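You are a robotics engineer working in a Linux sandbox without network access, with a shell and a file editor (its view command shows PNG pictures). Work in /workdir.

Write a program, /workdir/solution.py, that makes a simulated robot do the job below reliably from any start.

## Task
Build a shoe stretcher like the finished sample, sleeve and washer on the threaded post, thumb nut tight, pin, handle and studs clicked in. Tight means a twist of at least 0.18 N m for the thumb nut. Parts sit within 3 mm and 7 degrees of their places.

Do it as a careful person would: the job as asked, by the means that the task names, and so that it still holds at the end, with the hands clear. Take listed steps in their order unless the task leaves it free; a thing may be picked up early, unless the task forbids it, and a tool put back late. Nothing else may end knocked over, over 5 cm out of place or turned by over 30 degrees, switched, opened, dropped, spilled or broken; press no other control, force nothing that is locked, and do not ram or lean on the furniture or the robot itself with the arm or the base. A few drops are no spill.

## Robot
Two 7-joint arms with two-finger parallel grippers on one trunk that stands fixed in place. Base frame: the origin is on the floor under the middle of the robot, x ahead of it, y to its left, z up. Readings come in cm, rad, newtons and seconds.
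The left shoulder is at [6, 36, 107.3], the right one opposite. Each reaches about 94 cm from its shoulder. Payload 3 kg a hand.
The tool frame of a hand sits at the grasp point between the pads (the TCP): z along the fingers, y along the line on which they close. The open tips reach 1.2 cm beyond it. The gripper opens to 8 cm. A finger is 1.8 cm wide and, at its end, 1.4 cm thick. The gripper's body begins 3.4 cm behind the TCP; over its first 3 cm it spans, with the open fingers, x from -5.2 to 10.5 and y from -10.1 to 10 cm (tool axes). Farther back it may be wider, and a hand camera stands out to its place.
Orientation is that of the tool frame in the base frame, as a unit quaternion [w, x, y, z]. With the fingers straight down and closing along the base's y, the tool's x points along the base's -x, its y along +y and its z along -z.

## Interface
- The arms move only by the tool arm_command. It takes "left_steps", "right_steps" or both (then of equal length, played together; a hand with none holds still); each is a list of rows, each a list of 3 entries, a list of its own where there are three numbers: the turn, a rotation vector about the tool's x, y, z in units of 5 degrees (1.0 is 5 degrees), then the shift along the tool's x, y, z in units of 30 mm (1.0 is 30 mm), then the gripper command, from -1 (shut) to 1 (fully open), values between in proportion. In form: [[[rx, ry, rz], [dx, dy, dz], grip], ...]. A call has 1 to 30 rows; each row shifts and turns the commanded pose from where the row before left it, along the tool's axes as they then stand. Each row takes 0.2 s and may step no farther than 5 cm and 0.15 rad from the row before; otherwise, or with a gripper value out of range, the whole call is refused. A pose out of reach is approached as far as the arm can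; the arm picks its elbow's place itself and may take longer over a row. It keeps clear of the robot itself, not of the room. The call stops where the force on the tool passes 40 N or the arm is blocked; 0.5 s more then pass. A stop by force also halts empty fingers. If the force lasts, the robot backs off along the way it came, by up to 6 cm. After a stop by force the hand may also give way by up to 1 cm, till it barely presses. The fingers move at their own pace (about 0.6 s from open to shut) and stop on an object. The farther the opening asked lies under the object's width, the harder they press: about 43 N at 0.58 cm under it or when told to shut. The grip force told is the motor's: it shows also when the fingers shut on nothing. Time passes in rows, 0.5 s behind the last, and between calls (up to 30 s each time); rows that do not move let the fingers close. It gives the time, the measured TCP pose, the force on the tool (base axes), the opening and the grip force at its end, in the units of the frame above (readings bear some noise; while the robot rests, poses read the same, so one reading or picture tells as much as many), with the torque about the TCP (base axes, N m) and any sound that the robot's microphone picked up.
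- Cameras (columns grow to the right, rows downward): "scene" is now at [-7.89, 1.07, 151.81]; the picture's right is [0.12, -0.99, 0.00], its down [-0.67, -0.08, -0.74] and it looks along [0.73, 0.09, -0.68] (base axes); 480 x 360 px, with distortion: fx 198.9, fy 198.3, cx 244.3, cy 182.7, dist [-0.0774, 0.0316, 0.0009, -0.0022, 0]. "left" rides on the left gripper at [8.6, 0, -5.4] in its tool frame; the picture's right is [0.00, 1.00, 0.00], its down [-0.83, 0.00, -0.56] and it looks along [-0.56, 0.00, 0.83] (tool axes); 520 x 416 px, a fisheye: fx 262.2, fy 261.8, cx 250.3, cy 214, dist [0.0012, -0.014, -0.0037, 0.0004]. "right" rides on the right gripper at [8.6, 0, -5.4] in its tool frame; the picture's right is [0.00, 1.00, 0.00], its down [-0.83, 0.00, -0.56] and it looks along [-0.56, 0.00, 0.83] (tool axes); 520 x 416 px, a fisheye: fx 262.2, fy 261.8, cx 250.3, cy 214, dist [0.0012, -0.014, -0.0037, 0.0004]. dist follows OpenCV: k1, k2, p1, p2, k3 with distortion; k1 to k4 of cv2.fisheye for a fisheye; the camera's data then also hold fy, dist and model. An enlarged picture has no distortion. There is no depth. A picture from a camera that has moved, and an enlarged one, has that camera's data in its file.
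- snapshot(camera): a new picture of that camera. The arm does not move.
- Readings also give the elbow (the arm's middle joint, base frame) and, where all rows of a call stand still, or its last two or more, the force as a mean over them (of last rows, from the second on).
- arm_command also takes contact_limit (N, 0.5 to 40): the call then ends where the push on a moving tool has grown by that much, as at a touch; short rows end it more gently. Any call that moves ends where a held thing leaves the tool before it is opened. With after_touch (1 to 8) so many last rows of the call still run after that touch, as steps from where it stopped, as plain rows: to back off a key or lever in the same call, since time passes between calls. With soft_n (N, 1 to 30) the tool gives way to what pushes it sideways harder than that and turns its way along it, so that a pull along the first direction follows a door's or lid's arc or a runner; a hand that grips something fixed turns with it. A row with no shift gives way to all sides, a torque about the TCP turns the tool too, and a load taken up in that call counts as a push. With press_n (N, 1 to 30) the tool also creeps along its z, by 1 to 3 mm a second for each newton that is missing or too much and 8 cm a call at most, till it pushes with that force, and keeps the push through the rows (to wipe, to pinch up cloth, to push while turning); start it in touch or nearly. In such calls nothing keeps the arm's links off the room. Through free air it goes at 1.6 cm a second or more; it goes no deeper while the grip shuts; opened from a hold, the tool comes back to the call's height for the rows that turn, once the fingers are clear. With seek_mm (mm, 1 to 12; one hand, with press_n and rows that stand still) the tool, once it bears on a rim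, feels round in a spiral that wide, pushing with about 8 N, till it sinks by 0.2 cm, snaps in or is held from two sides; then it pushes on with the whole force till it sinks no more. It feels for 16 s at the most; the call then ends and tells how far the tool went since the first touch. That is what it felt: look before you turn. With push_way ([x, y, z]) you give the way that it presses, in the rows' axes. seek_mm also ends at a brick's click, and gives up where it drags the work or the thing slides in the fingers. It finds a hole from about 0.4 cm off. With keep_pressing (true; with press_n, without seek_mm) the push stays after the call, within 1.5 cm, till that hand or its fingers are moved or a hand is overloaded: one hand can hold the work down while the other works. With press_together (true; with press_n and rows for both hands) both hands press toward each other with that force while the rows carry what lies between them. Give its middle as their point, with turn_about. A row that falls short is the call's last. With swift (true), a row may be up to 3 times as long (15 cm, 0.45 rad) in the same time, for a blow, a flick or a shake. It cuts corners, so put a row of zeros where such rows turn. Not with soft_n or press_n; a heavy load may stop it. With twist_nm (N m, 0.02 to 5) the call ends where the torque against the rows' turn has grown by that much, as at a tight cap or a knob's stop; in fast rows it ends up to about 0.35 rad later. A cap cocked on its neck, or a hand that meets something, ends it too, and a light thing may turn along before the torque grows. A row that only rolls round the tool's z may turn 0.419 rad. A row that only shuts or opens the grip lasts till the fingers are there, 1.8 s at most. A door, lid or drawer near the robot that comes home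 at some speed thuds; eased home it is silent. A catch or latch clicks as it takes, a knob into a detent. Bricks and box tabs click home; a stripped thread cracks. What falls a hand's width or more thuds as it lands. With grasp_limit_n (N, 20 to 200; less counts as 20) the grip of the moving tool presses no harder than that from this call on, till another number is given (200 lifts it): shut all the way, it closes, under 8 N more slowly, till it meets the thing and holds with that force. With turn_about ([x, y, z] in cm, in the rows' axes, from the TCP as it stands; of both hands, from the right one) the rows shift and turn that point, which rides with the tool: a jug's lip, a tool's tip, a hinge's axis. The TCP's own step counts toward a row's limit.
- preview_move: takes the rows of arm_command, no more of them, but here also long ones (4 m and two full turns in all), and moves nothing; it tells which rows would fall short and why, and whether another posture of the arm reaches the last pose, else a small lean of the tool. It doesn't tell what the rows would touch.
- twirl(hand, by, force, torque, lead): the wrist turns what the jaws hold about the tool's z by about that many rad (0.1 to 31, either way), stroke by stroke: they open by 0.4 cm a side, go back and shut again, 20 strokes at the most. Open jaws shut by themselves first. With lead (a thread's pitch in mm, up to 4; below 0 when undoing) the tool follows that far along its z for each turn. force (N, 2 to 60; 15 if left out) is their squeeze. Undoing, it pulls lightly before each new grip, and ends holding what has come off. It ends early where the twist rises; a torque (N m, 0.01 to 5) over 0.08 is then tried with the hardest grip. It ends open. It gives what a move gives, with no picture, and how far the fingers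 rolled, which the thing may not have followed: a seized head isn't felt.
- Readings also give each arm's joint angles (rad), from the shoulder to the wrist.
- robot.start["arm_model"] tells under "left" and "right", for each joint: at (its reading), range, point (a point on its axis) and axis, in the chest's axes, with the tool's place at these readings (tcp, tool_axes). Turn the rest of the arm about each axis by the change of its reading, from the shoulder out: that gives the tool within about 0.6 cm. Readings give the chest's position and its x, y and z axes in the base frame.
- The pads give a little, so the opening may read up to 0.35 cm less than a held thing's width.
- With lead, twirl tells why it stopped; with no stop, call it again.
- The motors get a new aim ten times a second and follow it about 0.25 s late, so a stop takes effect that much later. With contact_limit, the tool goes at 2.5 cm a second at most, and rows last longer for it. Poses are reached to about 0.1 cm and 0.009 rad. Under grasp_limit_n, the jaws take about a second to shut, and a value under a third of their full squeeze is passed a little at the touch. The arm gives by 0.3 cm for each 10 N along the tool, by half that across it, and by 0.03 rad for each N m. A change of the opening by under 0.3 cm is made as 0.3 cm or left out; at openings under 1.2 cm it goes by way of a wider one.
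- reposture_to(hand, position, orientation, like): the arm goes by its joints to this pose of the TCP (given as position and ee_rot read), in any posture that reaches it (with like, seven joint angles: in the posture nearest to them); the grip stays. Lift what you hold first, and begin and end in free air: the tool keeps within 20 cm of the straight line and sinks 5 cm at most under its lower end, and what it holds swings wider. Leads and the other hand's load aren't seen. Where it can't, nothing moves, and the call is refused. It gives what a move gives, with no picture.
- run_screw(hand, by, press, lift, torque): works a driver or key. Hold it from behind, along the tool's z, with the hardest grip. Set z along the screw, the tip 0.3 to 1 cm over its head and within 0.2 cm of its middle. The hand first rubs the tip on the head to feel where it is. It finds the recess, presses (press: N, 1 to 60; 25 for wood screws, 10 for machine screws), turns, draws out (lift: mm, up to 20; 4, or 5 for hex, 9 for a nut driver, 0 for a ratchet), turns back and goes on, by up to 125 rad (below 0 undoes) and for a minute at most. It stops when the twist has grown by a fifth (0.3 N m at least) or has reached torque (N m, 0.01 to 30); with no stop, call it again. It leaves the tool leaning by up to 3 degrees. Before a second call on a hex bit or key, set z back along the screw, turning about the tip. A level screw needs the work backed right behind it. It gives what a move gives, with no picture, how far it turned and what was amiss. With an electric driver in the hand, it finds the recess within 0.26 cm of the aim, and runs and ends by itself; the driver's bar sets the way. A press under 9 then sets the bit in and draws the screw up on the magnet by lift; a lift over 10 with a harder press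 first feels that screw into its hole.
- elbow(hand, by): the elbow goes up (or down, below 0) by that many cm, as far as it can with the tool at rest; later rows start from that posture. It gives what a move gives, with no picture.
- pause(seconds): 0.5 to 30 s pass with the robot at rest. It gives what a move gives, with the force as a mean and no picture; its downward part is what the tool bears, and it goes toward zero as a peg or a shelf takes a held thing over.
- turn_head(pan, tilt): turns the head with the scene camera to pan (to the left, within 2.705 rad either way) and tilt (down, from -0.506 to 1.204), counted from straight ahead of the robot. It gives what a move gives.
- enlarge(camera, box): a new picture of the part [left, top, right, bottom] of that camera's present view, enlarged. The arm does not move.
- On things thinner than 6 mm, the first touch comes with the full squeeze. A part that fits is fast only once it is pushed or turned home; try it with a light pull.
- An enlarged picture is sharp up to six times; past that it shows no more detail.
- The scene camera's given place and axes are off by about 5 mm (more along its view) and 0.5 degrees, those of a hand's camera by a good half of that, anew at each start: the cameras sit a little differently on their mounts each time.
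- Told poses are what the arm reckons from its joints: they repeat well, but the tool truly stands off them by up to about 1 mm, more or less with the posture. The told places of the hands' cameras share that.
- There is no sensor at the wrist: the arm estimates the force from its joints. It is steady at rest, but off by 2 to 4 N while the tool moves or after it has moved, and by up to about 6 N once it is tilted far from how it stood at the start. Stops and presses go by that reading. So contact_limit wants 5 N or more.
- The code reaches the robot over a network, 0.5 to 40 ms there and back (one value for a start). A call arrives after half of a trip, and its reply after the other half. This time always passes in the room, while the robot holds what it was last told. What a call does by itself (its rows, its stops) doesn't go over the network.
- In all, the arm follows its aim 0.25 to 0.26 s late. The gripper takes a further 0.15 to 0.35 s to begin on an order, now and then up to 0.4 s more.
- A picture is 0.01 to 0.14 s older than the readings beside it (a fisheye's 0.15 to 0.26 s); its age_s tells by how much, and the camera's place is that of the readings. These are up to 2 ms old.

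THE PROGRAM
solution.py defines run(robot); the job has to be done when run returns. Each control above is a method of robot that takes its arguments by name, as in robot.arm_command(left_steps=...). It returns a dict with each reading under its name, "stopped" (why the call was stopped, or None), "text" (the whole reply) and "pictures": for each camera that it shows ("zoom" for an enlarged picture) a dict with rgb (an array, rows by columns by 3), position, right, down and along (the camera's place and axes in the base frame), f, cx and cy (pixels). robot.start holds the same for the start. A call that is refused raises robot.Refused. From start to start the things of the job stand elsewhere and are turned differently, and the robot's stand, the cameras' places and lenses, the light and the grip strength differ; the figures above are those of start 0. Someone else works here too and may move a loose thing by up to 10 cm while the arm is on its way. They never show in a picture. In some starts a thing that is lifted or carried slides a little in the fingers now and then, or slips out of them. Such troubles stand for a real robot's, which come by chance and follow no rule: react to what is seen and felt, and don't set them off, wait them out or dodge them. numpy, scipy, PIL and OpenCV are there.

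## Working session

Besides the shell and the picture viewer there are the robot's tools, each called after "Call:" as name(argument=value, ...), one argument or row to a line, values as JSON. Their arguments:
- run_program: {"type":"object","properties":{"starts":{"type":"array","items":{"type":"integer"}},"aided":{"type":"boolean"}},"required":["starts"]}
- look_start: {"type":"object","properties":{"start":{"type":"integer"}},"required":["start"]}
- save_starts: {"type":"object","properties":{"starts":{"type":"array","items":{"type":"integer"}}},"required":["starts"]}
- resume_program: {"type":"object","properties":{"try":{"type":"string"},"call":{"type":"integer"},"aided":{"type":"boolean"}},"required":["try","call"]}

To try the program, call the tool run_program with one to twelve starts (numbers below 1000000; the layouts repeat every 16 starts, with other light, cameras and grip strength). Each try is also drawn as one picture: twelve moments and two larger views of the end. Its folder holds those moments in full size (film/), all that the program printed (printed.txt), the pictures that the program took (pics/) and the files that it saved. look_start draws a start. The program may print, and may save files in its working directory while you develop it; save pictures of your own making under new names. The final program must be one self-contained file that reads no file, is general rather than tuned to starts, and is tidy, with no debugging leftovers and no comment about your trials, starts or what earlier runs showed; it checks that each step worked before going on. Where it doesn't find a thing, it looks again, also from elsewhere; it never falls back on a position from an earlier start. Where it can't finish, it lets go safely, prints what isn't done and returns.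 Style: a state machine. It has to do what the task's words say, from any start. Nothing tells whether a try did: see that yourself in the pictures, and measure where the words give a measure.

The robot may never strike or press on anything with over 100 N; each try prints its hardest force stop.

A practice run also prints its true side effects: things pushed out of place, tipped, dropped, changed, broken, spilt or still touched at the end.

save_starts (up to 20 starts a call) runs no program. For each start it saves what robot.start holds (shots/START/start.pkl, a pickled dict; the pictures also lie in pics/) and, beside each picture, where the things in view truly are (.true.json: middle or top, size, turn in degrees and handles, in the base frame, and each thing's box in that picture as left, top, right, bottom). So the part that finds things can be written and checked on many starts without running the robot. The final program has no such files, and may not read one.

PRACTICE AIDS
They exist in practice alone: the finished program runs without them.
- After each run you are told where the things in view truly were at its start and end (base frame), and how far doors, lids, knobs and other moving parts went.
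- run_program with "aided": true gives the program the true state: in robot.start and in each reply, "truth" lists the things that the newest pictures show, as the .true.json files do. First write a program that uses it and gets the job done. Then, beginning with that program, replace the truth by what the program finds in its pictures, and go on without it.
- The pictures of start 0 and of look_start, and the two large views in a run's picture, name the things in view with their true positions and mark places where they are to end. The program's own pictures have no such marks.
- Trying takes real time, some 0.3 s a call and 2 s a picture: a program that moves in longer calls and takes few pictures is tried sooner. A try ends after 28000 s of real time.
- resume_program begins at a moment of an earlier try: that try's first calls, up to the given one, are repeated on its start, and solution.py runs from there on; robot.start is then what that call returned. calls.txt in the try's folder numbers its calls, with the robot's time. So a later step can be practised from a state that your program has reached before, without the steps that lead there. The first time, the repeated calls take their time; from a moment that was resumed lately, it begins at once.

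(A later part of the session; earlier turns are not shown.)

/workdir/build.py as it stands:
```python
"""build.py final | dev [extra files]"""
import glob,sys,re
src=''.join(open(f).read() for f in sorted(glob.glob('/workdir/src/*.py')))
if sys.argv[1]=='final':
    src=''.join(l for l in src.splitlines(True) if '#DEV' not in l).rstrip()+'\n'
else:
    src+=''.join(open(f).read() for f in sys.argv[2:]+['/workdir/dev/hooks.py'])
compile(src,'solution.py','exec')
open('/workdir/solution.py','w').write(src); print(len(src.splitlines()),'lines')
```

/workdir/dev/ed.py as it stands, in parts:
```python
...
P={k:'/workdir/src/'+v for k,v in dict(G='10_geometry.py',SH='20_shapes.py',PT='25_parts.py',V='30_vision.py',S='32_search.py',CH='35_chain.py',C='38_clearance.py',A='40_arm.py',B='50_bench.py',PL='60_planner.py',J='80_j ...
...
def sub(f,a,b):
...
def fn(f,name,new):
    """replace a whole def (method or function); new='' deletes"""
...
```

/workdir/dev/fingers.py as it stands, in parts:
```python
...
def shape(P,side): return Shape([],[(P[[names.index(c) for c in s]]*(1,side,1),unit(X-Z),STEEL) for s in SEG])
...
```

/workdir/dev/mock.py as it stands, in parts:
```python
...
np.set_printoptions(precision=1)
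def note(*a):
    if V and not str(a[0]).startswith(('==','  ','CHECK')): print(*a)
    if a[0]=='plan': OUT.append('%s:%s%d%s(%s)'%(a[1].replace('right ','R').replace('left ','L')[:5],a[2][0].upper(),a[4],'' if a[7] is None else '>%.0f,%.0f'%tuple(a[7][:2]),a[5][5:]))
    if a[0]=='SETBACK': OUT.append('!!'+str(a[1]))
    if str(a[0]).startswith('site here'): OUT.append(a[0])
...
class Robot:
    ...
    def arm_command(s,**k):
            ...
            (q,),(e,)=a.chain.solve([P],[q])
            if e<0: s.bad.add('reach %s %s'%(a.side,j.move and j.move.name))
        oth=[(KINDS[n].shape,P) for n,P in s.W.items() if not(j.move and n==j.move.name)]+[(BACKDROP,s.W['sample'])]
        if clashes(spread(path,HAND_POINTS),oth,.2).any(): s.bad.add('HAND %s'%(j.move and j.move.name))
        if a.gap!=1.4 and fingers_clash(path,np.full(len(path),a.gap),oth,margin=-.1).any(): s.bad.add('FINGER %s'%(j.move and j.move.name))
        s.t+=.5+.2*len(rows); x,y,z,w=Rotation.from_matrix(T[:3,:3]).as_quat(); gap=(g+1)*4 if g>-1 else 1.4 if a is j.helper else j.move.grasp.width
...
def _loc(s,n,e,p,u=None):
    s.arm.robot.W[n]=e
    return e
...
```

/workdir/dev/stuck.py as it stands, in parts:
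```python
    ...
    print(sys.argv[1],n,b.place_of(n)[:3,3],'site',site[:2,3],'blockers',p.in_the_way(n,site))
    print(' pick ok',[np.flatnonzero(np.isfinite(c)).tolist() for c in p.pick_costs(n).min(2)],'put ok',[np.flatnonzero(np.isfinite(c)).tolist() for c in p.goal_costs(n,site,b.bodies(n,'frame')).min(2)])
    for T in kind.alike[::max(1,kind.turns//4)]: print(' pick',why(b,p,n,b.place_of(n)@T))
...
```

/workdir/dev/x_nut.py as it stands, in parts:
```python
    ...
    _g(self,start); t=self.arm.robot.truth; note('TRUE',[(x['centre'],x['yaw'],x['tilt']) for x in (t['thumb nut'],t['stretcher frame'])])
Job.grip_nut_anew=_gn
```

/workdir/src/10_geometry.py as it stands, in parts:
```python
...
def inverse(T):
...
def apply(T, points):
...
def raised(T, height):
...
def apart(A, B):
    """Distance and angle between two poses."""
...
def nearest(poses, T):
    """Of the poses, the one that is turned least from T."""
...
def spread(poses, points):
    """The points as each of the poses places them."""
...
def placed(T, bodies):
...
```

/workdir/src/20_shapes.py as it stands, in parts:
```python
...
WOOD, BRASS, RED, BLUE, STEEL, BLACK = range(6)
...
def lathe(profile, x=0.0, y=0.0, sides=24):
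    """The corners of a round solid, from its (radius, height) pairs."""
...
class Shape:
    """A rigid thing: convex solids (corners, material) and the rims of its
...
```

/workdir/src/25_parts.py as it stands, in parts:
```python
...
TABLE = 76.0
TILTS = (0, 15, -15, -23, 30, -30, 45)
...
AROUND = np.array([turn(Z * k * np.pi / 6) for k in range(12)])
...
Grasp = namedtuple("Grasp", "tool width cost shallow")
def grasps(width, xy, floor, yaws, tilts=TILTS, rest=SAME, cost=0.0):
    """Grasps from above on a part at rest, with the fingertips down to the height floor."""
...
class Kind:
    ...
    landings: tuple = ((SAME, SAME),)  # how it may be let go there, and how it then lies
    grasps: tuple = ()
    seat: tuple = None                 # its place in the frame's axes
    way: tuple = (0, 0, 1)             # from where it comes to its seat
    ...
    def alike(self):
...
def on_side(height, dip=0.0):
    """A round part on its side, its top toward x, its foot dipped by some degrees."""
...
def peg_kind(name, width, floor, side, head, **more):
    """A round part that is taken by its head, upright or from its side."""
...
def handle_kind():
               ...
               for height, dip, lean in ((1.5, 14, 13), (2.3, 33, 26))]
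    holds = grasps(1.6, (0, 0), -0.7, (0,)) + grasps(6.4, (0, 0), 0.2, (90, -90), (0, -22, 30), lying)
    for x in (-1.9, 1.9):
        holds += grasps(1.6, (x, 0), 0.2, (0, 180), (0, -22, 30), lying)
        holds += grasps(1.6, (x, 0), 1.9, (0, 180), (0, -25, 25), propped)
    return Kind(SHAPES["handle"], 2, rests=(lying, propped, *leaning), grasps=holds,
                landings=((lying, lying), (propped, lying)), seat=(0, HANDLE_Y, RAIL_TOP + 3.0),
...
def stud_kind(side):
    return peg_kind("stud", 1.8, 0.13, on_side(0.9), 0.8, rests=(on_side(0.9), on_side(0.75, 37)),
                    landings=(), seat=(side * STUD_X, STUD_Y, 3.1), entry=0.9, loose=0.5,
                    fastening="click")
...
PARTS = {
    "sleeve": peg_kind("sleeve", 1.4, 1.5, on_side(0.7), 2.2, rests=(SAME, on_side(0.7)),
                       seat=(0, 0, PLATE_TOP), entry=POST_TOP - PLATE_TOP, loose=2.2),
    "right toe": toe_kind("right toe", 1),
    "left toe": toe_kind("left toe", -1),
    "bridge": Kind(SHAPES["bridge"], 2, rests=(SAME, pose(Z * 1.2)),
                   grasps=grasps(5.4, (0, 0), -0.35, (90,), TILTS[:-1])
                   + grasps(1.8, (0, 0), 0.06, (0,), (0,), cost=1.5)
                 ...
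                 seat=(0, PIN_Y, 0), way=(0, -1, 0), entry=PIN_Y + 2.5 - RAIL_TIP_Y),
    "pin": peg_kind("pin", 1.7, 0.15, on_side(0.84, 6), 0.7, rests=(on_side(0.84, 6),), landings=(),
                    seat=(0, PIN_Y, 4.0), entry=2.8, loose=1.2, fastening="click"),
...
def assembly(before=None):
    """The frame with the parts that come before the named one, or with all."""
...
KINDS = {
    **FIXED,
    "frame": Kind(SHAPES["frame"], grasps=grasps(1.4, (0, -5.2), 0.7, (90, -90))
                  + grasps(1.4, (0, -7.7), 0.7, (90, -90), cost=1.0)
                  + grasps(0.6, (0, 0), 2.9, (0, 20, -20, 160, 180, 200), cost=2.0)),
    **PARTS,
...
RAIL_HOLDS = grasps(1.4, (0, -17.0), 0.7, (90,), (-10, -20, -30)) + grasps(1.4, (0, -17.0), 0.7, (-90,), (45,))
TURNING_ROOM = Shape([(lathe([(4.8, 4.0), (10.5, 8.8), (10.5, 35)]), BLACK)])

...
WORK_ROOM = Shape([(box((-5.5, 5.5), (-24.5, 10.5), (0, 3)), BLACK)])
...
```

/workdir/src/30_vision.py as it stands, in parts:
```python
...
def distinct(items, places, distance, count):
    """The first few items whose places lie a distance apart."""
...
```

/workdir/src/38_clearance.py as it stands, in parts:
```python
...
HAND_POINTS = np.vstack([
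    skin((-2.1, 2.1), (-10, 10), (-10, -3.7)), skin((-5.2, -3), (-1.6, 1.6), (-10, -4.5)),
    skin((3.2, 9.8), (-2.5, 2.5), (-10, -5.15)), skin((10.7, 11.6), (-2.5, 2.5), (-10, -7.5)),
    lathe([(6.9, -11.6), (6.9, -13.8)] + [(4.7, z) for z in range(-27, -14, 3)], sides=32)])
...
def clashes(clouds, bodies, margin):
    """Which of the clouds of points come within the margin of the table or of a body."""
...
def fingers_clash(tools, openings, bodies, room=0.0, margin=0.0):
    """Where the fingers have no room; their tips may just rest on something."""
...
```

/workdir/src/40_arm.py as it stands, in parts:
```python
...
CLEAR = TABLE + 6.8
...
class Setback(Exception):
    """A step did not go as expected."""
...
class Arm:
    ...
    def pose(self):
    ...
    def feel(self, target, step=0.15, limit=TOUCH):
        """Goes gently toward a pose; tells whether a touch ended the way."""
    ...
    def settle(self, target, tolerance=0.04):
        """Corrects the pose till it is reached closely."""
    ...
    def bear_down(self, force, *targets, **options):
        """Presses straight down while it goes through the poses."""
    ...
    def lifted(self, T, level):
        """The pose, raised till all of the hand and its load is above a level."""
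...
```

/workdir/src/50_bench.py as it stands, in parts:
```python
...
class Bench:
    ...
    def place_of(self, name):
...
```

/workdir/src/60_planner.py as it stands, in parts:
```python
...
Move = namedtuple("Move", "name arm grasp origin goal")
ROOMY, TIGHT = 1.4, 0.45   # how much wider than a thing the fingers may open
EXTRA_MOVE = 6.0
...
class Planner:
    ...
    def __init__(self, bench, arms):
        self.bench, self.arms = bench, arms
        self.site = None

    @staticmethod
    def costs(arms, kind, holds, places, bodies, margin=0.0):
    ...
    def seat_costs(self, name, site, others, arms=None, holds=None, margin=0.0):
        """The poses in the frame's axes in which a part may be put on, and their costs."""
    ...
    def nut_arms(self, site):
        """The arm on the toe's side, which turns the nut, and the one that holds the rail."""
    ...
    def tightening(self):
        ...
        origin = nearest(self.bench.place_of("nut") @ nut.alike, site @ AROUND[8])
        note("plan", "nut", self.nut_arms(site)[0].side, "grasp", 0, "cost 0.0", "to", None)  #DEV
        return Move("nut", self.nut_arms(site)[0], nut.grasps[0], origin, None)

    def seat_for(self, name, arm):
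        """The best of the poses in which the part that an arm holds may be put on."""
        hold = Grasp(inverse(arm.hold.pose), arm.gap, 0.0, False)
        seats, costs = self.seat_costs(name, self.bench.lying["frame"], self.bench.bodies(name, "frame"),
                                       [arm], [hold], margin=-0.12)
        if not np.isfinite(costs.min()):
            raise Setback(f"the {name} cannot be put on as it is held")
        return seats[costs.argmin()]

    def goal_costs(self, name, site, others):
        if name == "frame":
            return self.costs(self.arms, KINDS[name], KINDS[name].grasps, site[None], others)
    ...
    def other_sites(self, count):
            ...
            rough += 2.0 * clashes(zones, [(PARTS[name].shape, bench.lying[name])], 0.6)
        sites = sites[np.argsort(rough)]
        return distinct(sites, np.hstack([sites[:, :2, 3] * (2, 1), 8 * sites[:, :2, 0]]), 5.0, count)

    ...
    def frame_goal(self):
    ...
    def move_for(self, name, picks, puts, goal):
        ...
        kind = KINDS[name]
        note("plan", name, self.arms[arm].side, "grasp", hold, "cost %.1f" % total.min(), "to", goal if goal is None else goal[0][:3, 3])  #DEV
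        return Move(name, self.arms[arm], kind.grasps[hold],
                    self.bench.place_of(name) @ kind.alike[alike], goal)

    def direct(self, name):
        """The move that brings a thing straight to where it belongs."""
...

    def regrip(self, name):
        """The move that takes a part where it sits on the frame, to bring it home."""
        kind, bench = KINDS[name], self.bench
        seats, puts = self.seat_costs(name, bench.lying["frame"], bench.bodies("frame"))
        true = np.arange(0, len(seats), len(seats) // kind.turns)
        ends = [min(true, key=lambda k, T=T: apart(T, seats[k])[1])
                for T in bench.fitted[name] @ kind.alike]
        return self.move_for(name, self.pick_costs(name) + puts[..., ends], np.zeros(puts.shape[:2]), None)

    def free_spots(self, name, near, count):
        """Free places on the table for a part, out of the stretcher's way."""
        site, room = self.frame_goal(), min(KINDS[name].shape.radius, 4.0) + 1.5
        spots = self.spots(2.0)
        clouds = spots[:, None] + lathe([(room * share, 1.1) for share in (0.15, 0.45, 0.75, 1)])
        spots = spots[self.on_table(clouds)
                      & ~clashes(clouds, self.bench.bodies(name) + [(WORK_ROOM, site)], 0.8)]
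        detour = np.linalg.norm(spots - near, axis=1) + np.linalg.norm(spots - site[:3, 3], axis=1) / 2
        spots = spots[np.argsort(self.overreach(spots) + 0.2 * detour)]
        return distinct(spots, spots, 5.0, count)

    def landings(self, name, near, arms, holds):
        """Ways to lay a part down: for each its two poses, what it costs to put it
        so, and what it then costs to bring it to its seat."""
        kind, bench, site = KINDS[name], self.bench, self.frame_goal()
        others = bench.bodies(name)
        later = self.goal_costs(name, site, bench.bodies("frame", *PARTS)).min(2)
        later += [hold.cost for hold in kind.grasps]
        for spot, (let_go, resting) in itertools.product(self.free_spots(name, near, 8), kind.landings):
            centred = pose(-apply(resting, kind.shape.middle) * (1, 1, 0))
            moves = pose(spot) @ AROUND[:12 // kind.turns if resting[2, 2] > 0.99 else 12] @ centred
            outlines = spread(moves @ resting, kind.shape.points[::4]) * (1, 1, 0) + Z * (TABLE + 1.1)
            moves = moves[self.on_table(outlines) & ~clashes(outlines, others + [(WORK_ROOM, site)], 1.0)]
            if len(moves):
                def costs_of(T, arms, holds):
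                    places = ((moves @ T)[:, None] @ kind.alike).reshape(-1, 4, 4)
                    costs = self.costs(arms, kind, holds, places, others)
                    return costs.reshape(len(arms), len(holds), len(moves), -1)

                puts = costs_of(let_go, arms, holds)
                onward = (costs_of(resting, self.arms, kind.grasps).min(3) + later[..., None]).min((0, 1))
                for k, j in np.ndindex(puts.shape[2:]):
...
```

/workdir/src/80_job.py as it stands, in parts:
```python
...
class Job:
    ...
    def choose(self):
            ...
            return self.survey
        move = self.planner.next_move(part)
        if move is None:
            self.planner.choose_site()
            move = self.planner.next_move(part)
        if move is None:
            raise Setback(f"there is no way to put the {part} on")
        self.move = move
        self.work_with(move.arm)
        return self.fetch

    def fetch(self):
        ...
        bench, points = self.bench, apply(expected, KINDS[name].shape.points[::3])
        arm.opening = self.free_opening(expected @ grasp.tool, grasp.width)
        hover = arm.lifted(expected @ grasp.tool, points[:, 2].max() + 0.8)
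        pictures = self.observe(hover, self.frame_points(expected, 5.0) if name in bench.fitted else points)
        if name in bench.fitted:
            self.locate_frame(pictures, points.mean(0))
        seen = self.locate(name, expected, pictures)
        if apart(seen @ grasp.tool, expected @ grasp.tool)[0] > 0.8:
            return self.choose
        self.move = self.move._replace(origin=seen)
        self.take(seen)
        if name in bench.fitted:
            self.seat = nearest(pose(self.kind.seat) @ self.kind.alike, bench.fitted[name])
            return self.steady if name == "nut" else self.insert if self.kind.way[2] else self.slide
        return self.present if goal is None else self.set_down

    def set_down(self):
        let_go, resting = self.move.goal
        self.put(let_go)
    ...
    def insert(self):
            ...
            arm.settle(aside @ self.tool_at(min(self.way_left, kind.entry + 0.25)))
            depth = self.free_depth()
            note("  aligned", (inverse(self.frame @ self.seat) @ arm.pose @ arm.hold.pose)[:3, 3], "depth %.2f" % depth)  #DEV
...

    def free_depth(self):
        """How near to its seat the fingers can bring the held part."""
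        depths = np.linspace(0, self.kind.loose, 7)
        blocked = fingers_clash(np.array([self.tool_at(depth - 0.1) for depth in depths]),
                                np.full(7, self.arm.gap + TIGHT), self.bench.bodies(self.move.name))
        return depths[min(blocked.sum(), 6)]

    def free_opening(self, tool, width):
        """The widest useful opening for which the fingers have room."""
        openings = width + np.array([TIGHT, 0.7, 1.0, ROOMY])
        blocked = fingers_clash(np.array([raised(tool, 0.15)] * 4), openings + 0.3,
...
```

```bash
cd /workdir && cat > /tmp/e.py <<'E'
exec(open('/workdir/dev/ed.py').read())
fn(PL,'pick_costs','''
    def pick_costs(self, name, bodies=None):
        kind = KINDS[name]
        costs = self.costs(self.arms, kind, kind.grasps, self.bench.place_of(name) @ kind.alike,
                           bodies or self.bench.bodies(name))
        idle = [apart(arm.pose, arm.parking)[0] < 3 for arm in self.arms]
        return costs + np.add.outer(0.4 * np.array(idle), [hold.cost for hold in kind.grasps])[..., None]
''')
s=open(PL).read(); i=s.index('    def direct(self')
s=s[:i]+'''    def regrip(self, name):
        """The move that takes a part where it sits on the frame, to bring it home."""
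        kind, bench = KINDS[name], self.bench
        seats, puts = self.seat_costs(name, bench.lying["frame"], bench.bodies("frame"))
        true = np.arange(0, len(seats), len(seats) // kind.turns)
        ends = [min(true, key=lambda k, T=T: apart(T, seats[k])[1])
                for T in bench.fitted[name] @ kind.alike]
        return self.move_for(name, self.pick_costs(name) + puts[..., ends], np.zeros(puts.shape[:2]), None)

    def free_places(self, name, resting, bodies):
        """For a few handy spots on the table, the ways in which a resting part has room there."""
        kind, spots = KINDS[name], self.spots(2.0)
        turns = (AROUND[:12 // kind.turns if abs(resting[2, 2]) > 0.99 else 12]
                 @ pose(-apply(resting, kind.shape.middle) * (1, 1, 0)))
        moves = np.array([pose(spot) @ turns for spot in spots])
        footprint = apply(resting, kind.shape.points) * (1, 1, 0) + Z * 1.1
        outlines = spread(moves.reshape(-1, 4, 4), distinct(footprint, footprint, 0.8, 60))
        free = (self.on_table(outlines) & ~clashes(outlines, bodies, 1.0)).reshape(moves.shape[:2])
        rank = (self.overreach(spots) - 2 * free.mean(1)
                + 0.2 * np.linalg.norm(spots - self.bench.place_of(name)[:3, 3], axis=1)
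                + 0.1 * np.linalg.norm(spots - self.frame_goal()[:3, 3], axis=1)
                + 2 * clashes(spots[:, None] + lathe([(2.2, 1.1), (3.5, 1.1)]), bodies, 0.8))
        order = np.argsort(np.where(free.any(1), rank, np.inf))[:free.any(1).sum()]
        return [moves[k][free[k]] for k in distinct(order, spots[order], 5.0, 8)]

    def aside(self, name, later, keep_clear=()):
        """The move that lays a part down elsewhere, given what it costs to put it on later."""
        kind, others, picks = KINDS[name], self.bench.bodies(name), self.pick_costs(name)
        later = later + [hold.cost for hold in kind.grasps]
        bodies = [*others, *keep_clear, (WORK_ROOM, self.frame_goal())]

        def totals(places, known):
            """Adds to the known costs by arm and grasp those at the places."""
            useful = np.flatnonzero(np.isfinite(known).any(0))
            result = np.full((*known.shape, len(places), kind.turns), np.inf)
            result[:, useful] = self.costs(
                self.arms, kind, [kind.grasps[k] for k in useful],
                (places[:, None] @ kind.alike).reshape(-1, 4, 4), others).reshape(result[:, useful].shape)
            return result + known[..., None, None]

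        least, best = np.inf, None
        for let_go, resting in kind.landings if np.isfinite(picks.min() + later.min()) else ():
            for moves in self.free_places(name, resting, bodies):
                way = np.linalg.norm((moves - self.bench.place_of(name))[:, :3, 3], axis=1)
                onward = totals(moves @ resting, later).min((0, 1, 3)) + 0.04 * way
                total = totals(moves @ let_go, picks.min(2)) + onward[:, None]
                if total.min() < least:
                    arm, hold, k, j = np.unravel_index(total.argmin(), total.shape)
                    least, best = total.min(), Move(
                        name, self.arms[arm], kind.grasps[hold],
                        self.bench.place_of(name) @ kind.alike[picks[arm, hold].argmin()],
                        tuple(moves[k] @ T @ kind.alike[j] for T in (let_go, resting)))
        return best

    def drag(self, name):
        """The move that slides a part under the fingertips to where it can be gripped."""
        kind, place, others = KINDS[name], self.bench.lying[name], self.bench.bodies(name)
        points = apply(place, kind.shape.points[::2])
        x, y, top = points[points[:, 2] > points[:, 2].max() - 0.15].mean(0)
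        presses = grasps(0.0, (x, y), top, range(0, 360, 15), (0, -28, 35), place)
        points[:, 2] = np.maximum(points[:, 2], TABLE) + 0.1
        shifts = np.array([pose(shift) for shift in lathe([(2, 0), (3.5, 0), (5.5, 0)], sides=16)])
        swept = np.hstack([points + share * shifts[:, None, :3, 3] for share in np.linspace(0.25, 1.1, 5)])
        shifts = shifts[~clashes(swept, others, -0.05) & self.on_table(spread(shifts, points))]
        ends = np.array([place, *(shifts @ place)])
        total = self.costs(self.arms, kind, presses, ends, others)
        total += total[..., :1] + 0.2 * np.linalg.norm((ends - place)[:, :3, 3], axis=1)
        total += [self.costs(self.arms, kind, kind.grasps, T @ kind.alike, others).min() for T in ends]
        arm, press, end = np.unravel_index(total.argmin(), total.shape)
        return Move(name, self.arms[arm], presses[press], place, (ends[end],) * 2) if end else None

    def clear_away(self, name, keep_clear=()):
        """The move that gets a loose part out of the way."""
        later = self.goal_costs(name, self.frame_goal(), self.bench.bodies("frame", *PARTS)).min(2)
        return self.aside(name, np.minimum(later, 1.5 * EXTRA_MOVE), keep_clear)

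    def own_move(self, name):
        """The move that brings a thing where it belongs, or to where one more move can."""
        if name in self.bench.fitted:
            return self.tightening() if name == "nut" else self.regrip(name)
        site = self.frame_goal()
        puts = self.goal_costs(name, site, self.bench.bodies(name, "frame")).min(2)
        if name == "frame":
            return self.move_for(name, self.pick_costs(name), puts, (site, site))
        return self.move_for(name, self.pick_costs(name), puts, None) or self.aside(name, puts)

    def make_room(self, name, plan):
        """The move that takes away a loose part which alone spoils a plan for a thing."""
        bench = self.bench
        ends = [bench.place_of(name), self.frame_goal() @ pose(KINDS[name].seat or (0, 0, 0))]
        gaps = {other: min(apart(T, bench.lying[other])[0] for T in ends) for other in PARTS
                if other != name and other in bench.lying and PARTS[other].spare}
        for other in sorted(gaps, key=gaps.get)[:4]:
            place = bench.lying.pop(other)
            helps = plan(name)
            bench.lying[other] = place
            if helps and (move := self.clear_away(other, [(HAND_ROOM, T) for T in ends])):
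                return move
        return None

    def stranded(self, name):
        """Whether the growing stretcher will shut a loose part in."""
        bodies = self.bench.bodies("frame", *PARTS) + placed(self.frame_goal(), assembly(name))
        return not np.isfinite(self.pick_costs(name, bodies).min())

    def options(self, part):
        """Moves that may help to put a part on, the best first; None for those that fail."""
        bench, name = self.bench, part if self.site is None else "frame"
        for other in PARTS:
            if other in bench.lying and PARTS[other].spare and self.stranded(other):
                yield self.clear_away(other)
        for other in self.in_the_way(name, self.frame_goal()):
            yield self.clear_away(other) or self.make_room(other, self.clear_away) or self.drag(other)
            return
        yield self.own_move(name) or self.make_room(name, self.own_move)
        if name in PARTS and name in bench.lying:
            yield self.drag(name)

    def next_move(self, part):
        """The move that best helps to put a part on, or None."""
        for _ in range(3):
            if move := next(filter(None, self.options(part)), None):
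                return move
            self.refused.append(self.frame_goal())
            self.choose_site()
        if part in self.bench.lying:
            return self.clear_away(part, [(PARTS[part].shape, self.bench.lying[part])])
        return None
'''
open(PL,'w').write(s)
sub(PL,"        self.site = None\n\n","        self.site = None     # where the frame is still to be moved\n        self.refused = []    # sites at which the work got stuck\n\n")
sub(PL,'''        note("plan", name, self.arms[arm].side, "grasp", hold, "cost %.1f" % total.min(), "to", goal if goal is None else goal[0][:3, 3])  #DEV\n''','')
sub(PL,'''        note("plan", "nut", self.nut_arms(site)[0].side, "grasp", 0, "cost 0.0", "to", None)  #DEV\n''','')
sub(PL,'''        sites = sites[np.argsort(rough)]
''','''        for site in self.refused:
            rough += 20 * (np.linalg.norm((sites - site)[:, :3, 3], axis=1) < 3)
        sites = sites[np.argsort(rough)]
''')
sub(J,'''        move = self.planner.next_move(part)
        if move is None:
            self.planner.choose_site()
            move = self.planner.next_move(part)
''','''        move = self.planner.next_move(part)
''')
sub(J,'''        self.move = move
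''','''        self.move = move
        note("plan", move.name, move.arm.side, "grasp", next((i for i, g in enumerate(self.kind.grasps) if g is move.grasp), -1), "cost 0", "to", move.goal and move.goal[0][:3, 3])  #DEV
''')
sub(J,'''        arm.opening = self.free_opening(expected @ grasp.tool, grasp.width)
''','''        arm.opening = grasp.width and self.free_opening(expected @ grasp.tool, grasp.width)
''')
sub(J,'''        self.take(seen)
''','''        if not grasp.width:
            return self.drag
        self.take(seen)
''')
sub(J,'''    def set_down(self):
''','''    def drag(self):
        """Slides a part that cannot be gripped to a freer place, under the shut fingertips."""
        name, arm, grasp, origin, (goal, _) = self.move
        arm.settle(raised(origin @ grasp.tool, 0.6), 0.08)
        arm.feel(raised(origin @ grasp.tool, -0.4))
        arm.bear_down(7, arm.pose, arm.pose, pose((goal - origin)[:3, 3] * (1, 1, 0)) @ arm.pose, step=0.35)
        arm.move(arm.lifted(arm.pose, CLEAR), step=1.2)
        self.bench.lying[name] = goal
        return self.survey

    def set_down(self):
''')
# parts
sub(PT,'''    grasps: tuple = ()
''','''    spare: bool = True                 # it may be laid aside to make room
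    grasps: tuple = ()
''')
sub(PT,'''TURNING_ROOM =''','''HAND_ROOM = Shape([(lathe([(11.5, 0), (11.5, 3)]), BLACK)])
TURNING_ROOM =''')
sub(PT,'''    holds = grasps(1.6, (0, 0), -0.7, (0,)) + grasps(6.4, (0, 0), 0.2, (90, -90), (0, -22, 30), lying)
    for x in (-1.9, 1.9):
        holds += grasps(1.6, (x, 0), 0.2, (0, 180), (0, -22, 30), lying)
''','''    holds = grasps(1.6, (0, 0), -0.7, (0,)) + grasps(6.4, (0, 0), 0.2, (90, -90), (0, -22, 30), lying)
    for x in (-1.9, 1.9):
        holds += grasps(1.6, (x, 0), 0.2, (0, 180), (0, -22, 30), lying)
        holds += grasps(1.6, (1.55 * x, 0), 0.3, (0, 180), (0, -22, 30), lying, cost=1.5)
''')
sub(PT,'''    return peg_kind("stud", 1.8, 0.13, on_side(0.9), 0.8, rests=(on_side(0.9), on_side(0.75, 37)),
                    landings=(), seat=''','''    return peg_kind("stud", 1.8, 0.13, on_side(0.9), 0.8, rests=(on_side(0.9), on_side(0.75, 37)),
                    landings=(), spare=False, seat=''')
sub(PT,'''rests=(on_side(0.84, 6),), landings=(),''','''rests=(on_side(0.84, 6),), landings=(), spare=False,''')
sub('/workdir/dev/mock.py',"'%s:%s%d%s(%s)'","'%s:%s%d%s%.0s'")
sub('/workdir/dev/mock.py',"s.bad.add('HAND %s'%(j.move and j.move.name))","s.bad.add('HAND %s %s %s'%(j.move and j.move.name,ST[0],[n for n,P in s.W.items() if clashes(spread(path,HAND_POINTS),[(KINDS[n].shape,P)],.2).any()]))")
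sub('/workdir/dev/mock.py',"s.bad.add('FINGER %s'%(j.move and j.move.name))","s.bad.add('FINGER %s %s %s'%(j.move and j.move.name,ST[0],[n for n,P in s.W.items() if n!=j.move.name and fingers_clash(path,np.full(len(path),a.gap),[(KINDS[n].shape,P)],margin=-.1).any()]))")
sub('/workdir/dev/mock.py',"def note(*a):\n","ST=['']\ndef note(*a):\n    if a[0]=='==': ST[0]=a[1]\n")
E
python3 /tmp/e.py; cat > dev/mocks.sh <<'E'
#!/bin/bash
# mocks.sh from to
export OMP_NUM_THREADS=1 OPENBLAS_NUM_THREADS=1
python3 /workdir/dev/mock.py -q $(seq $1 2 $2) > /tmp/m1 2>&1 & python3 /workdir/dev/mock.py -q $(seq $(($1+1)) 2 $2) > /tmp/m2 2>&1; wait; cat /tmp/m1 /tmp/m2 | sort -n | sed "s/'reach right handle'//; s/'reach right right stud'//; s/{, }//; s/site here //g"
E
chmod +x dev/mocks.sh; dev/mocks.sh 0 15
```

```text
0 ok 353s cpu 18 {"FINGER bridge insert ['left toe', 'right toe']", "FINGER bridge release ['left toe', 'right toe']"} 22.7 heel:R10>66,-10 handl:R16>70,-16
1 ok 322s cpu 20 {"FINGER bridge insert ['left toe', 'right toe']", , , "FINGER bridge release ['left toe', 'right toe']"} 14.4 handl:R13>63,-32
2 ok 305s cpu 23 {"FINGER bridge insert ['left toe', 'right toe']", "FINGER bridge release ['left toe', 'right toe']"} 56.9 heel:R0>58,-25
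3 ok 354s cpu 29 {"FINGER bridge insert ['left toe', 'right toe']", , , "FINGER bridge release ['left toe', 'right toe']"} 323.0 frame:R1>72,3 handl:R15>62,17
4 ok 363s cpu 25 {"FINGER bridge insert ['left toe', 'right toe']", "FINGER bridge release ['left toe', 'right toe']", , } 319.8 frame:R0>64,2 handl:L9>62,18
5 ok 315s cpu 15 {"FINGER bridge insert ['left toe', 'right toe']", , , "FINGER bridge release ['left toe', 'right toe']"} 23.2 handl:L13>47,-16
6 ok 407s cpu 26  1220.1 Ltoe:L4>65,-16 frame:L67>72,24 handl:R7>78,-7
7 ok 340s cpu 16  15.0 handl:R13>67,13
8 ok 339s cpu 16 {, 'HAND handle insert []', } 15.2 handl:R34>80,-26
9 ok 360s cpu 19 {'HAND handle release []', , 'HAND handle insert []', 'HAND handle press []', , 'HAND right stud choose []'} 29.9 handl:R25>69,-34
10 ok 322s cpu 18 {"FINGER bridge insert ['left toe', 'right toe']", "FINGER bridge release ['left toe', 'right toe']"} 9.7 heel:R8>55,-31
11 ok 345s cpu 29 {"FINGER bridge insert ['left toe', 'right toe']", , , "FINGER bridge release ['left toe', 'right toe']"} 317.2 nut:R0>62,-14 frame:L7>57,14 handl:R31>56,-15
12 ok 322s cpu 13 {"FINGER bridge insert ['left toe', 'right toe']", "FINGER bridge release ['left toe', 'right toe']", , } 16.3 handl:R19>58,-33
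13 ok 327s cpu 17  23.9 handl:R22>74,-20
14 ok 317s cpu 18 {"FINGER bridge insert ['left toe', 'right toe']", "FINGER bridge release ['left toe', 'right toe']", , } 21.4 handl:R16>64,-16
15 ok 333s cpu 25 {"FINGER bridge insert ['left toe', 'right toe']", , , "FINGER bridge release ['left toe', 'right toe']"} 315.2 frame:L42>60,7 handl:R7>58,-25
```

```bash
cd /workdir && cat > /tmp/e.py <<'E'
exec(open('/workdir/dev/ed.py').read())
fn(PL,'seat_for','''
    def seat_for(self, name, arm):
        """The best of the poses in which the part that an arm holds may be put on."""
        hold = Grasp(inverse(arm.hold.pose), arm.gap, 0.0, False)
        for margin in (0.0, -0.12):
            seats, costs = self.seat_costs(name, self.bench.lying["frame"],
                                           self.bench.bodies(name, "frame"), [arm], [hold], margin)
            if np.isfinite(costs.min()):
                return seats[costs.argmin()]
        raise Setback(f"the {name} cannot be put on as it is held")
''')
fn(J,'free_depth','''
    def free_depth(self):
        """How near to its seat the hand can bring the held part."""
        depths, bodies = np.linspace(0, self.kind.loose, 7), self.bench.bodies(self.move.name)
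        tools = np.array([self.tool_at(depth - 0.1) for depth in depths])
        blocked = clashes(spread(tools, HAND_POINTS), bodies, 0.3)
        for opening in (self.arm.gap + 0.2, self.arm.gap + TIGHT):
            blocked |= fingers_clash(tools, np.full(7, opening), bodies)
        return depths[min(blocked.sum(), 6)]
''')
sub(PT,"grasps(5.4, (0, 0), -0.35, (90,), TILTS[:-1])","grasps(5.4, (0, 0), -0.2, (90,), TILTS[:-1])")
sub('/workdir/dev/mock.py',"if e<0: s.bad.add('reach %s %s'%(a.side,j.move and j.move.name))","""if e<0:
                s.bad.add('reach %s %s %s'%(a.side[0],j.move and j.move.name,ST[0]))
                if V: print('reach',ST[0],P[:3,3],P[:3,2],q)
        if V and len(path)>8: print('   ',ST[0],a.side,T[:3,3],T[:3,2],q)""")
E
python3 /tmp/e.py; python3 dev/mock.py -v 1 | sed -n '/plan handle/,$p' | head -40
```

```text
plan handle right grasp 13 cost 0 to [ 62.9 -32.2  76.8]
    fetch right [ 76.9 -14.4  84. ] [-0.  0. -1.] [ 0.3  0.9  0.   1.3 -0.   0.9  0.2]
    set_down right [ 61.2 -33.2  77.4] [-0. -0. -1.] [ 0.   0.5  0.   2.2 -0.   0.4 -0.5]
plan handle right grasp 8 cost 0 to None
    fetch right [ 63.  -23.3  84.2] [-0.2  0.3 -0.9] [ 0.   0.5  0.1  2.   0.4  0.9 -2.3]
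    present right [ 63.5 -27.5  84.5] [-0.   0.8 -0.6] [-0.2  0.6  0.1  2.   1.   1.1 -0.2]
    present right [ 63.7 -25.6  87.2] [ 0.1  0.9 -0.4] [-0.2  0.5  0.1  2.   1.3  1.2  0.6]
    insert right [ 70.1 -19.2  80.9] [ 0.1  0.9 -0.4] [-0.1  0.8  0.2  1.7  1.3  1.   0.7]
plan handle right grasp 0 cost 0 to None
    fetch right [ 76.6 -12.   84. ] [ 0. -0. -1.] [ 0.3  0.9  0.1  1.3 -0.1  0.9  0.5]
reach insert [ 70.2 -18.4  81.3] [ 0.  0. -1.] [ 0.7  0.8 -0.5  1.7  0.5  0.8  2.1]
reach insert [ 70.2 -18.4  81.3] [ 0.  0. -1.] [ 1.   1.  -0.9  1.7  0.9  1.   2.1]
reach insert [ 70.2 -18.4  81.3] [ 0. -0. -1.] [ 1.1  1.1 -1.1  1.7  1.1  1.1  2.1]
    insert right [ 70.2 -18.4  81.3] [ 0. -0. -1.] [ 1.1  1.1 -1.1  1.7  1.1  1.1  2.1]
reach insert [ 70.2 -18.4  81.3] [ 0.  0. -1.] [ 1.1  1.1 -1.1  1.7  1.1  1.1  2.1]
reach press [ 70.2 -18.4  81.3] [-0.  0. -1.] [ 1.1  1.1 -1.1  1.7  1.1  1.1  2.1]
reach press [ 70.2 -18.4  81.3] [-0.  0. -1.] [ 1.1  1.1 -1.1  1.7  1.1  1.1  2.1]
reach press [ 70.2 -18.4  81.3] [-0.  0. -1.] [ 1.1  1.1 -1.1  1.7  1.1  1.1  2.1]
reach release [ 70.2 -18.4  81.3] [-0.  0. -1.] [ 1.1  1.1 -1.1  1.7  1.1  1.1  2.1]
reach release [ 70.2 -18.4  84. ] [-0.  0. -1.] [ 1.1  1.1 -1.1  1.7  1.1  1.1  2.1]
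plan right stud right grasp 0 cost 0 to None
reach fetch [ 70.2 -18.1  84. ] [-0. -0. -1.] [ 1.1  1.1 -1.1  1.7  1.   1.1  2.1]
reach fetch [ 70.1 -17.5  84. ] [-0. -0. -1.] [ 0.9  0.8 -0.7  1.7  0.6  0.9  2.1]
reach fetch [ 69.9 -15.7  84. ] [-0.1 -0.  -1. ] [ 0.6  0.7 -0.3  1.6  0.3  0.9  2.1]
    fetch right [69. -5. 84.] [-0.2 -0.1 -1. ] [ 0.4  0.9  0.1  1.3 -0.1  1.2  0.5]
    fetch right [68.4  1.  84. ] [-0. -0. -1.] [ 0.4  0.8  0.1  1.4 -0.1  0.9 -0.5]
    insert right [74.2  3.1 80.4] [ 0.  0. -1.] [ 0.5  1.2  0.1  0.9 -0.1  1.1 -0.4]
plan left stud right grasp 0 cost 0 to None
    present right [61.8  3.5 85. ] [-0.  0. -1.] [ 0.5  0.7  0.2  1.7 -0.2  0.8 -1.8]
    insert right [70.8  3.5 80.4] [-0.  0. -1.] [ 0.5  1.   0.1  1.2 -0.1  0.9 -1.9]
    finish right [ 36. -60. 104.] [-0. -0. -1.] [-0.5 -0.5 -0.2  2.6 -0.1  1.  -0.6]
The shoe stretcher is built.
1 ok 322s cpu 12 {'reach r handle insert', 'reach r right stud fetch', 'reach r handle release', 'reach r handle press'} site here 14.4 sleev:L0 Rtoe:L0 Ltoe:L14 bridg:R0 washe:R0 nut:R0 nut:L0 heel:R23 pin:R0 handl:R13>63,-32 handl:R8 handl:R0 Rstud:R0 Lstud:R0
```

```bash
cd /workdir && cat > /tmp/e.py <<'E'
exec(open('/workdir/dev/ed.py').read())
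fn(PL,'regrip','''
    def regrip(self, name):
        """The move that takes a part where it sits on the frame, to turn it true and bring it home."""
        kind, bench = KINDS[name], self.bench
        seats, puts = self.seat_costs(name, bench.lying["frame"], bench.bodies("frame"))
        costs = self.pick_costs(name)
        for k, start in enumerate(bench.fitted[name] @ kind.alike):
            end = nearest(pose(kind.seat) @ kind.alike, start)
            passed = [apart(start, T)[1] + apart(T, end)[1] < apart(start, end)[1] + 0.3 for T in seats]
            costs[..., k] += puts[..., passed].max(2)
        return self.move_for(name, costs, np.zeros(puts.shape[:2]), None)
''')
sub(J,'''            self.seat = nearest(pose(self.kind.seat) @ self.kind.alike, bench.fitted[name])
''','')
sub(J,'''        if name in bench.fitted:
            self.locate_frame(pictures, points.mean(0))
''','''        if name in bench.fitted:
            self.seat = nearest(pose(self.kind.seat) @ self.kind.alike, inverse(bench.lying["frame"]) @ expected)
            self.locate_frame(pictures, points.mean(0))
''')
E
python3 /tmp/e.py; dev/mocks.sh 16 55
```

```text
16 ok 359s cpu 24  320.3 frame:L8>61,14 heel:R20>66,-22 handl:R34>60,-28
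17 TODO ['heel'] 345s cpu 37  357.0 frame:L7>69,13 handl:L11>80,7 heel:R-1>76,-23
18 ok 315s cpu 11  11.7
19 ok 338s cpu 19  320.4 frame:R0>69,10 handl:R34>65,-20
20 ok 336s cpu 26  320.0 frame:R0>74,-3 handl:R23>67,-35
21 TODO ['handle'] 219s cpu 39  60.7 51.2 !!there is no way to put the handle on
22 ok 364s cpu 30  1217.6 handl:R16>63,-27 frame:R7>72,-3
23 ok 329s cpu 23  316.6 frame:L42>50,16 handl:L34>47,-17
24 ok 337s cpu 22  20.6 heel:R0>56,-39 handl:R10>57,-35
25 TODO ['sleeve'] 37s cpu 18  367.3 frame:R0>63,-9 !!there is no free way for the hand
26 ok 363s cpu 25  320.2 frame:L14>74,0 heel:R7>73,-18
27 ok 334s cpu 16  22.4 handl:R9>41,-13
28 ok 340s cpu 24  317.3 frame:L7>68,10 handl:R7>63,-21
29 ok 377s cpu 24  329.7 Ltoe:R4>76,-25 frame:R11>73,9
30 ok 344s cpu 15 {'reach l left toe present'} 21.1 handl:R33>49,-28
31 ok 320s cpu 20  20.7 handl:L34>63,-8
32 TODO ['handle'] 386s cpu 170  327.8 frame:R1>77,-3 heel:R2>73,-17 7.8 handl:R10>70,-36 6.8 handl:R10>67,-31 handl:R31>71,-37 handl:R31>73,-31 handl:R31>67,-31
33 ok 365s cpu 28  315.3 handl:R31>69,-29 frame:R0>76,2
34 TODO ['nut'] 141s cpu 10  20.2 !!there is no free way for the hand
35 ok 342s cpu 27  326.2 Rtoe:R7>53,20 frame:R35>49,8
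36 ok 305s cpu 19  15.6 handl:L11>49,-28
37 ok 361s cpu 21 {'reach r heel present'} 24.7 handl:L13>60,-0 handl:R7>45,23
38 TODO ['nut'] 283s cpu 37  1272.5 handl:L7>46,17 frame:R34>56,-5 heel:R8>46,-23
39 TODO ['handle'] 404s cpu 141  1217.9 frame:L57>79,10 handl:R31>69,-30 bridg:R7>72,-2 7.9 handl:R31>69,-22 handl:R13>73,-28 handl:R13>79,-28 handl:R13>77,-22 handl:R13>80,-26 handl:R13>73,-26 handl:R13>79,-22
40 ok 344s cpu 17  19.8 heel:R7>61,-26 handl:R34>60,-20
41 ok 357s cpu 29  315.7 frame:L7>65,10 handl:R25>58,-14
42 ok 341s cpu 28  319.7 frame:L42>48,3 heel:L18>45,-27
43 ok 322s cpu 20  20.2 handl:R13>57,-19 handl:R10>60,-22
44 ok 327s cpu 14  11.9 handl:R10>59,-34
45 ok 347s cpu 22  932.2 handl:R7>73,-32 frame:L64>75,3
46 ok 336s cpu 15  19.8 handl:L16>55,-2 handl:R10>59,-17
47 ok 360s cpu 22  324.7 frame:L8>52,12 handl:R18>44,-24
48 ok 361s cpu 20 {"HAND heel slide ['sample']"} 321.3 frame:R63>53,3 handl:R39>49,-28
49 ok 326s cpu 13  27.1 handl:L7>45,4
50 ok 323s cpu 18  610.0 frame:L42>73,6
51 TODO ['sleeve'] 124s cpu 20 {'reach r handle finish'} 316.9 handl:R16>65,2
52 ok 329s cpu 13  14.8 handl:R11>67,-24
53 ok 344s cpu 22  322.9 frame:R0>71,-2 handl:R11>69,-34
54 TODO ['nut'] 132s cpu 23  374.2 frame:R14>58,8 60.2 !!there is no way to put the nut on
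55 ok 353s cpu 18  35.9 nut:R0>68,-9 heel:R0>70,-11 handl:L16>70,34
```

```bash
cd /workdir && sed -i 's/^Job.grip_nut_anew=_gn//' dev/x_nut.py && sed -i "s/^    s.arm.robot.W\[n\]=e$/    s.arm.robot.W[n]=e\n    if n in s.bench.fitted: s.bench.fit(n,inverse(s.frame)@e)/" dev/mock.py && python3 build.py dev dev/x_nut.py
```

```text
2243 lines
```

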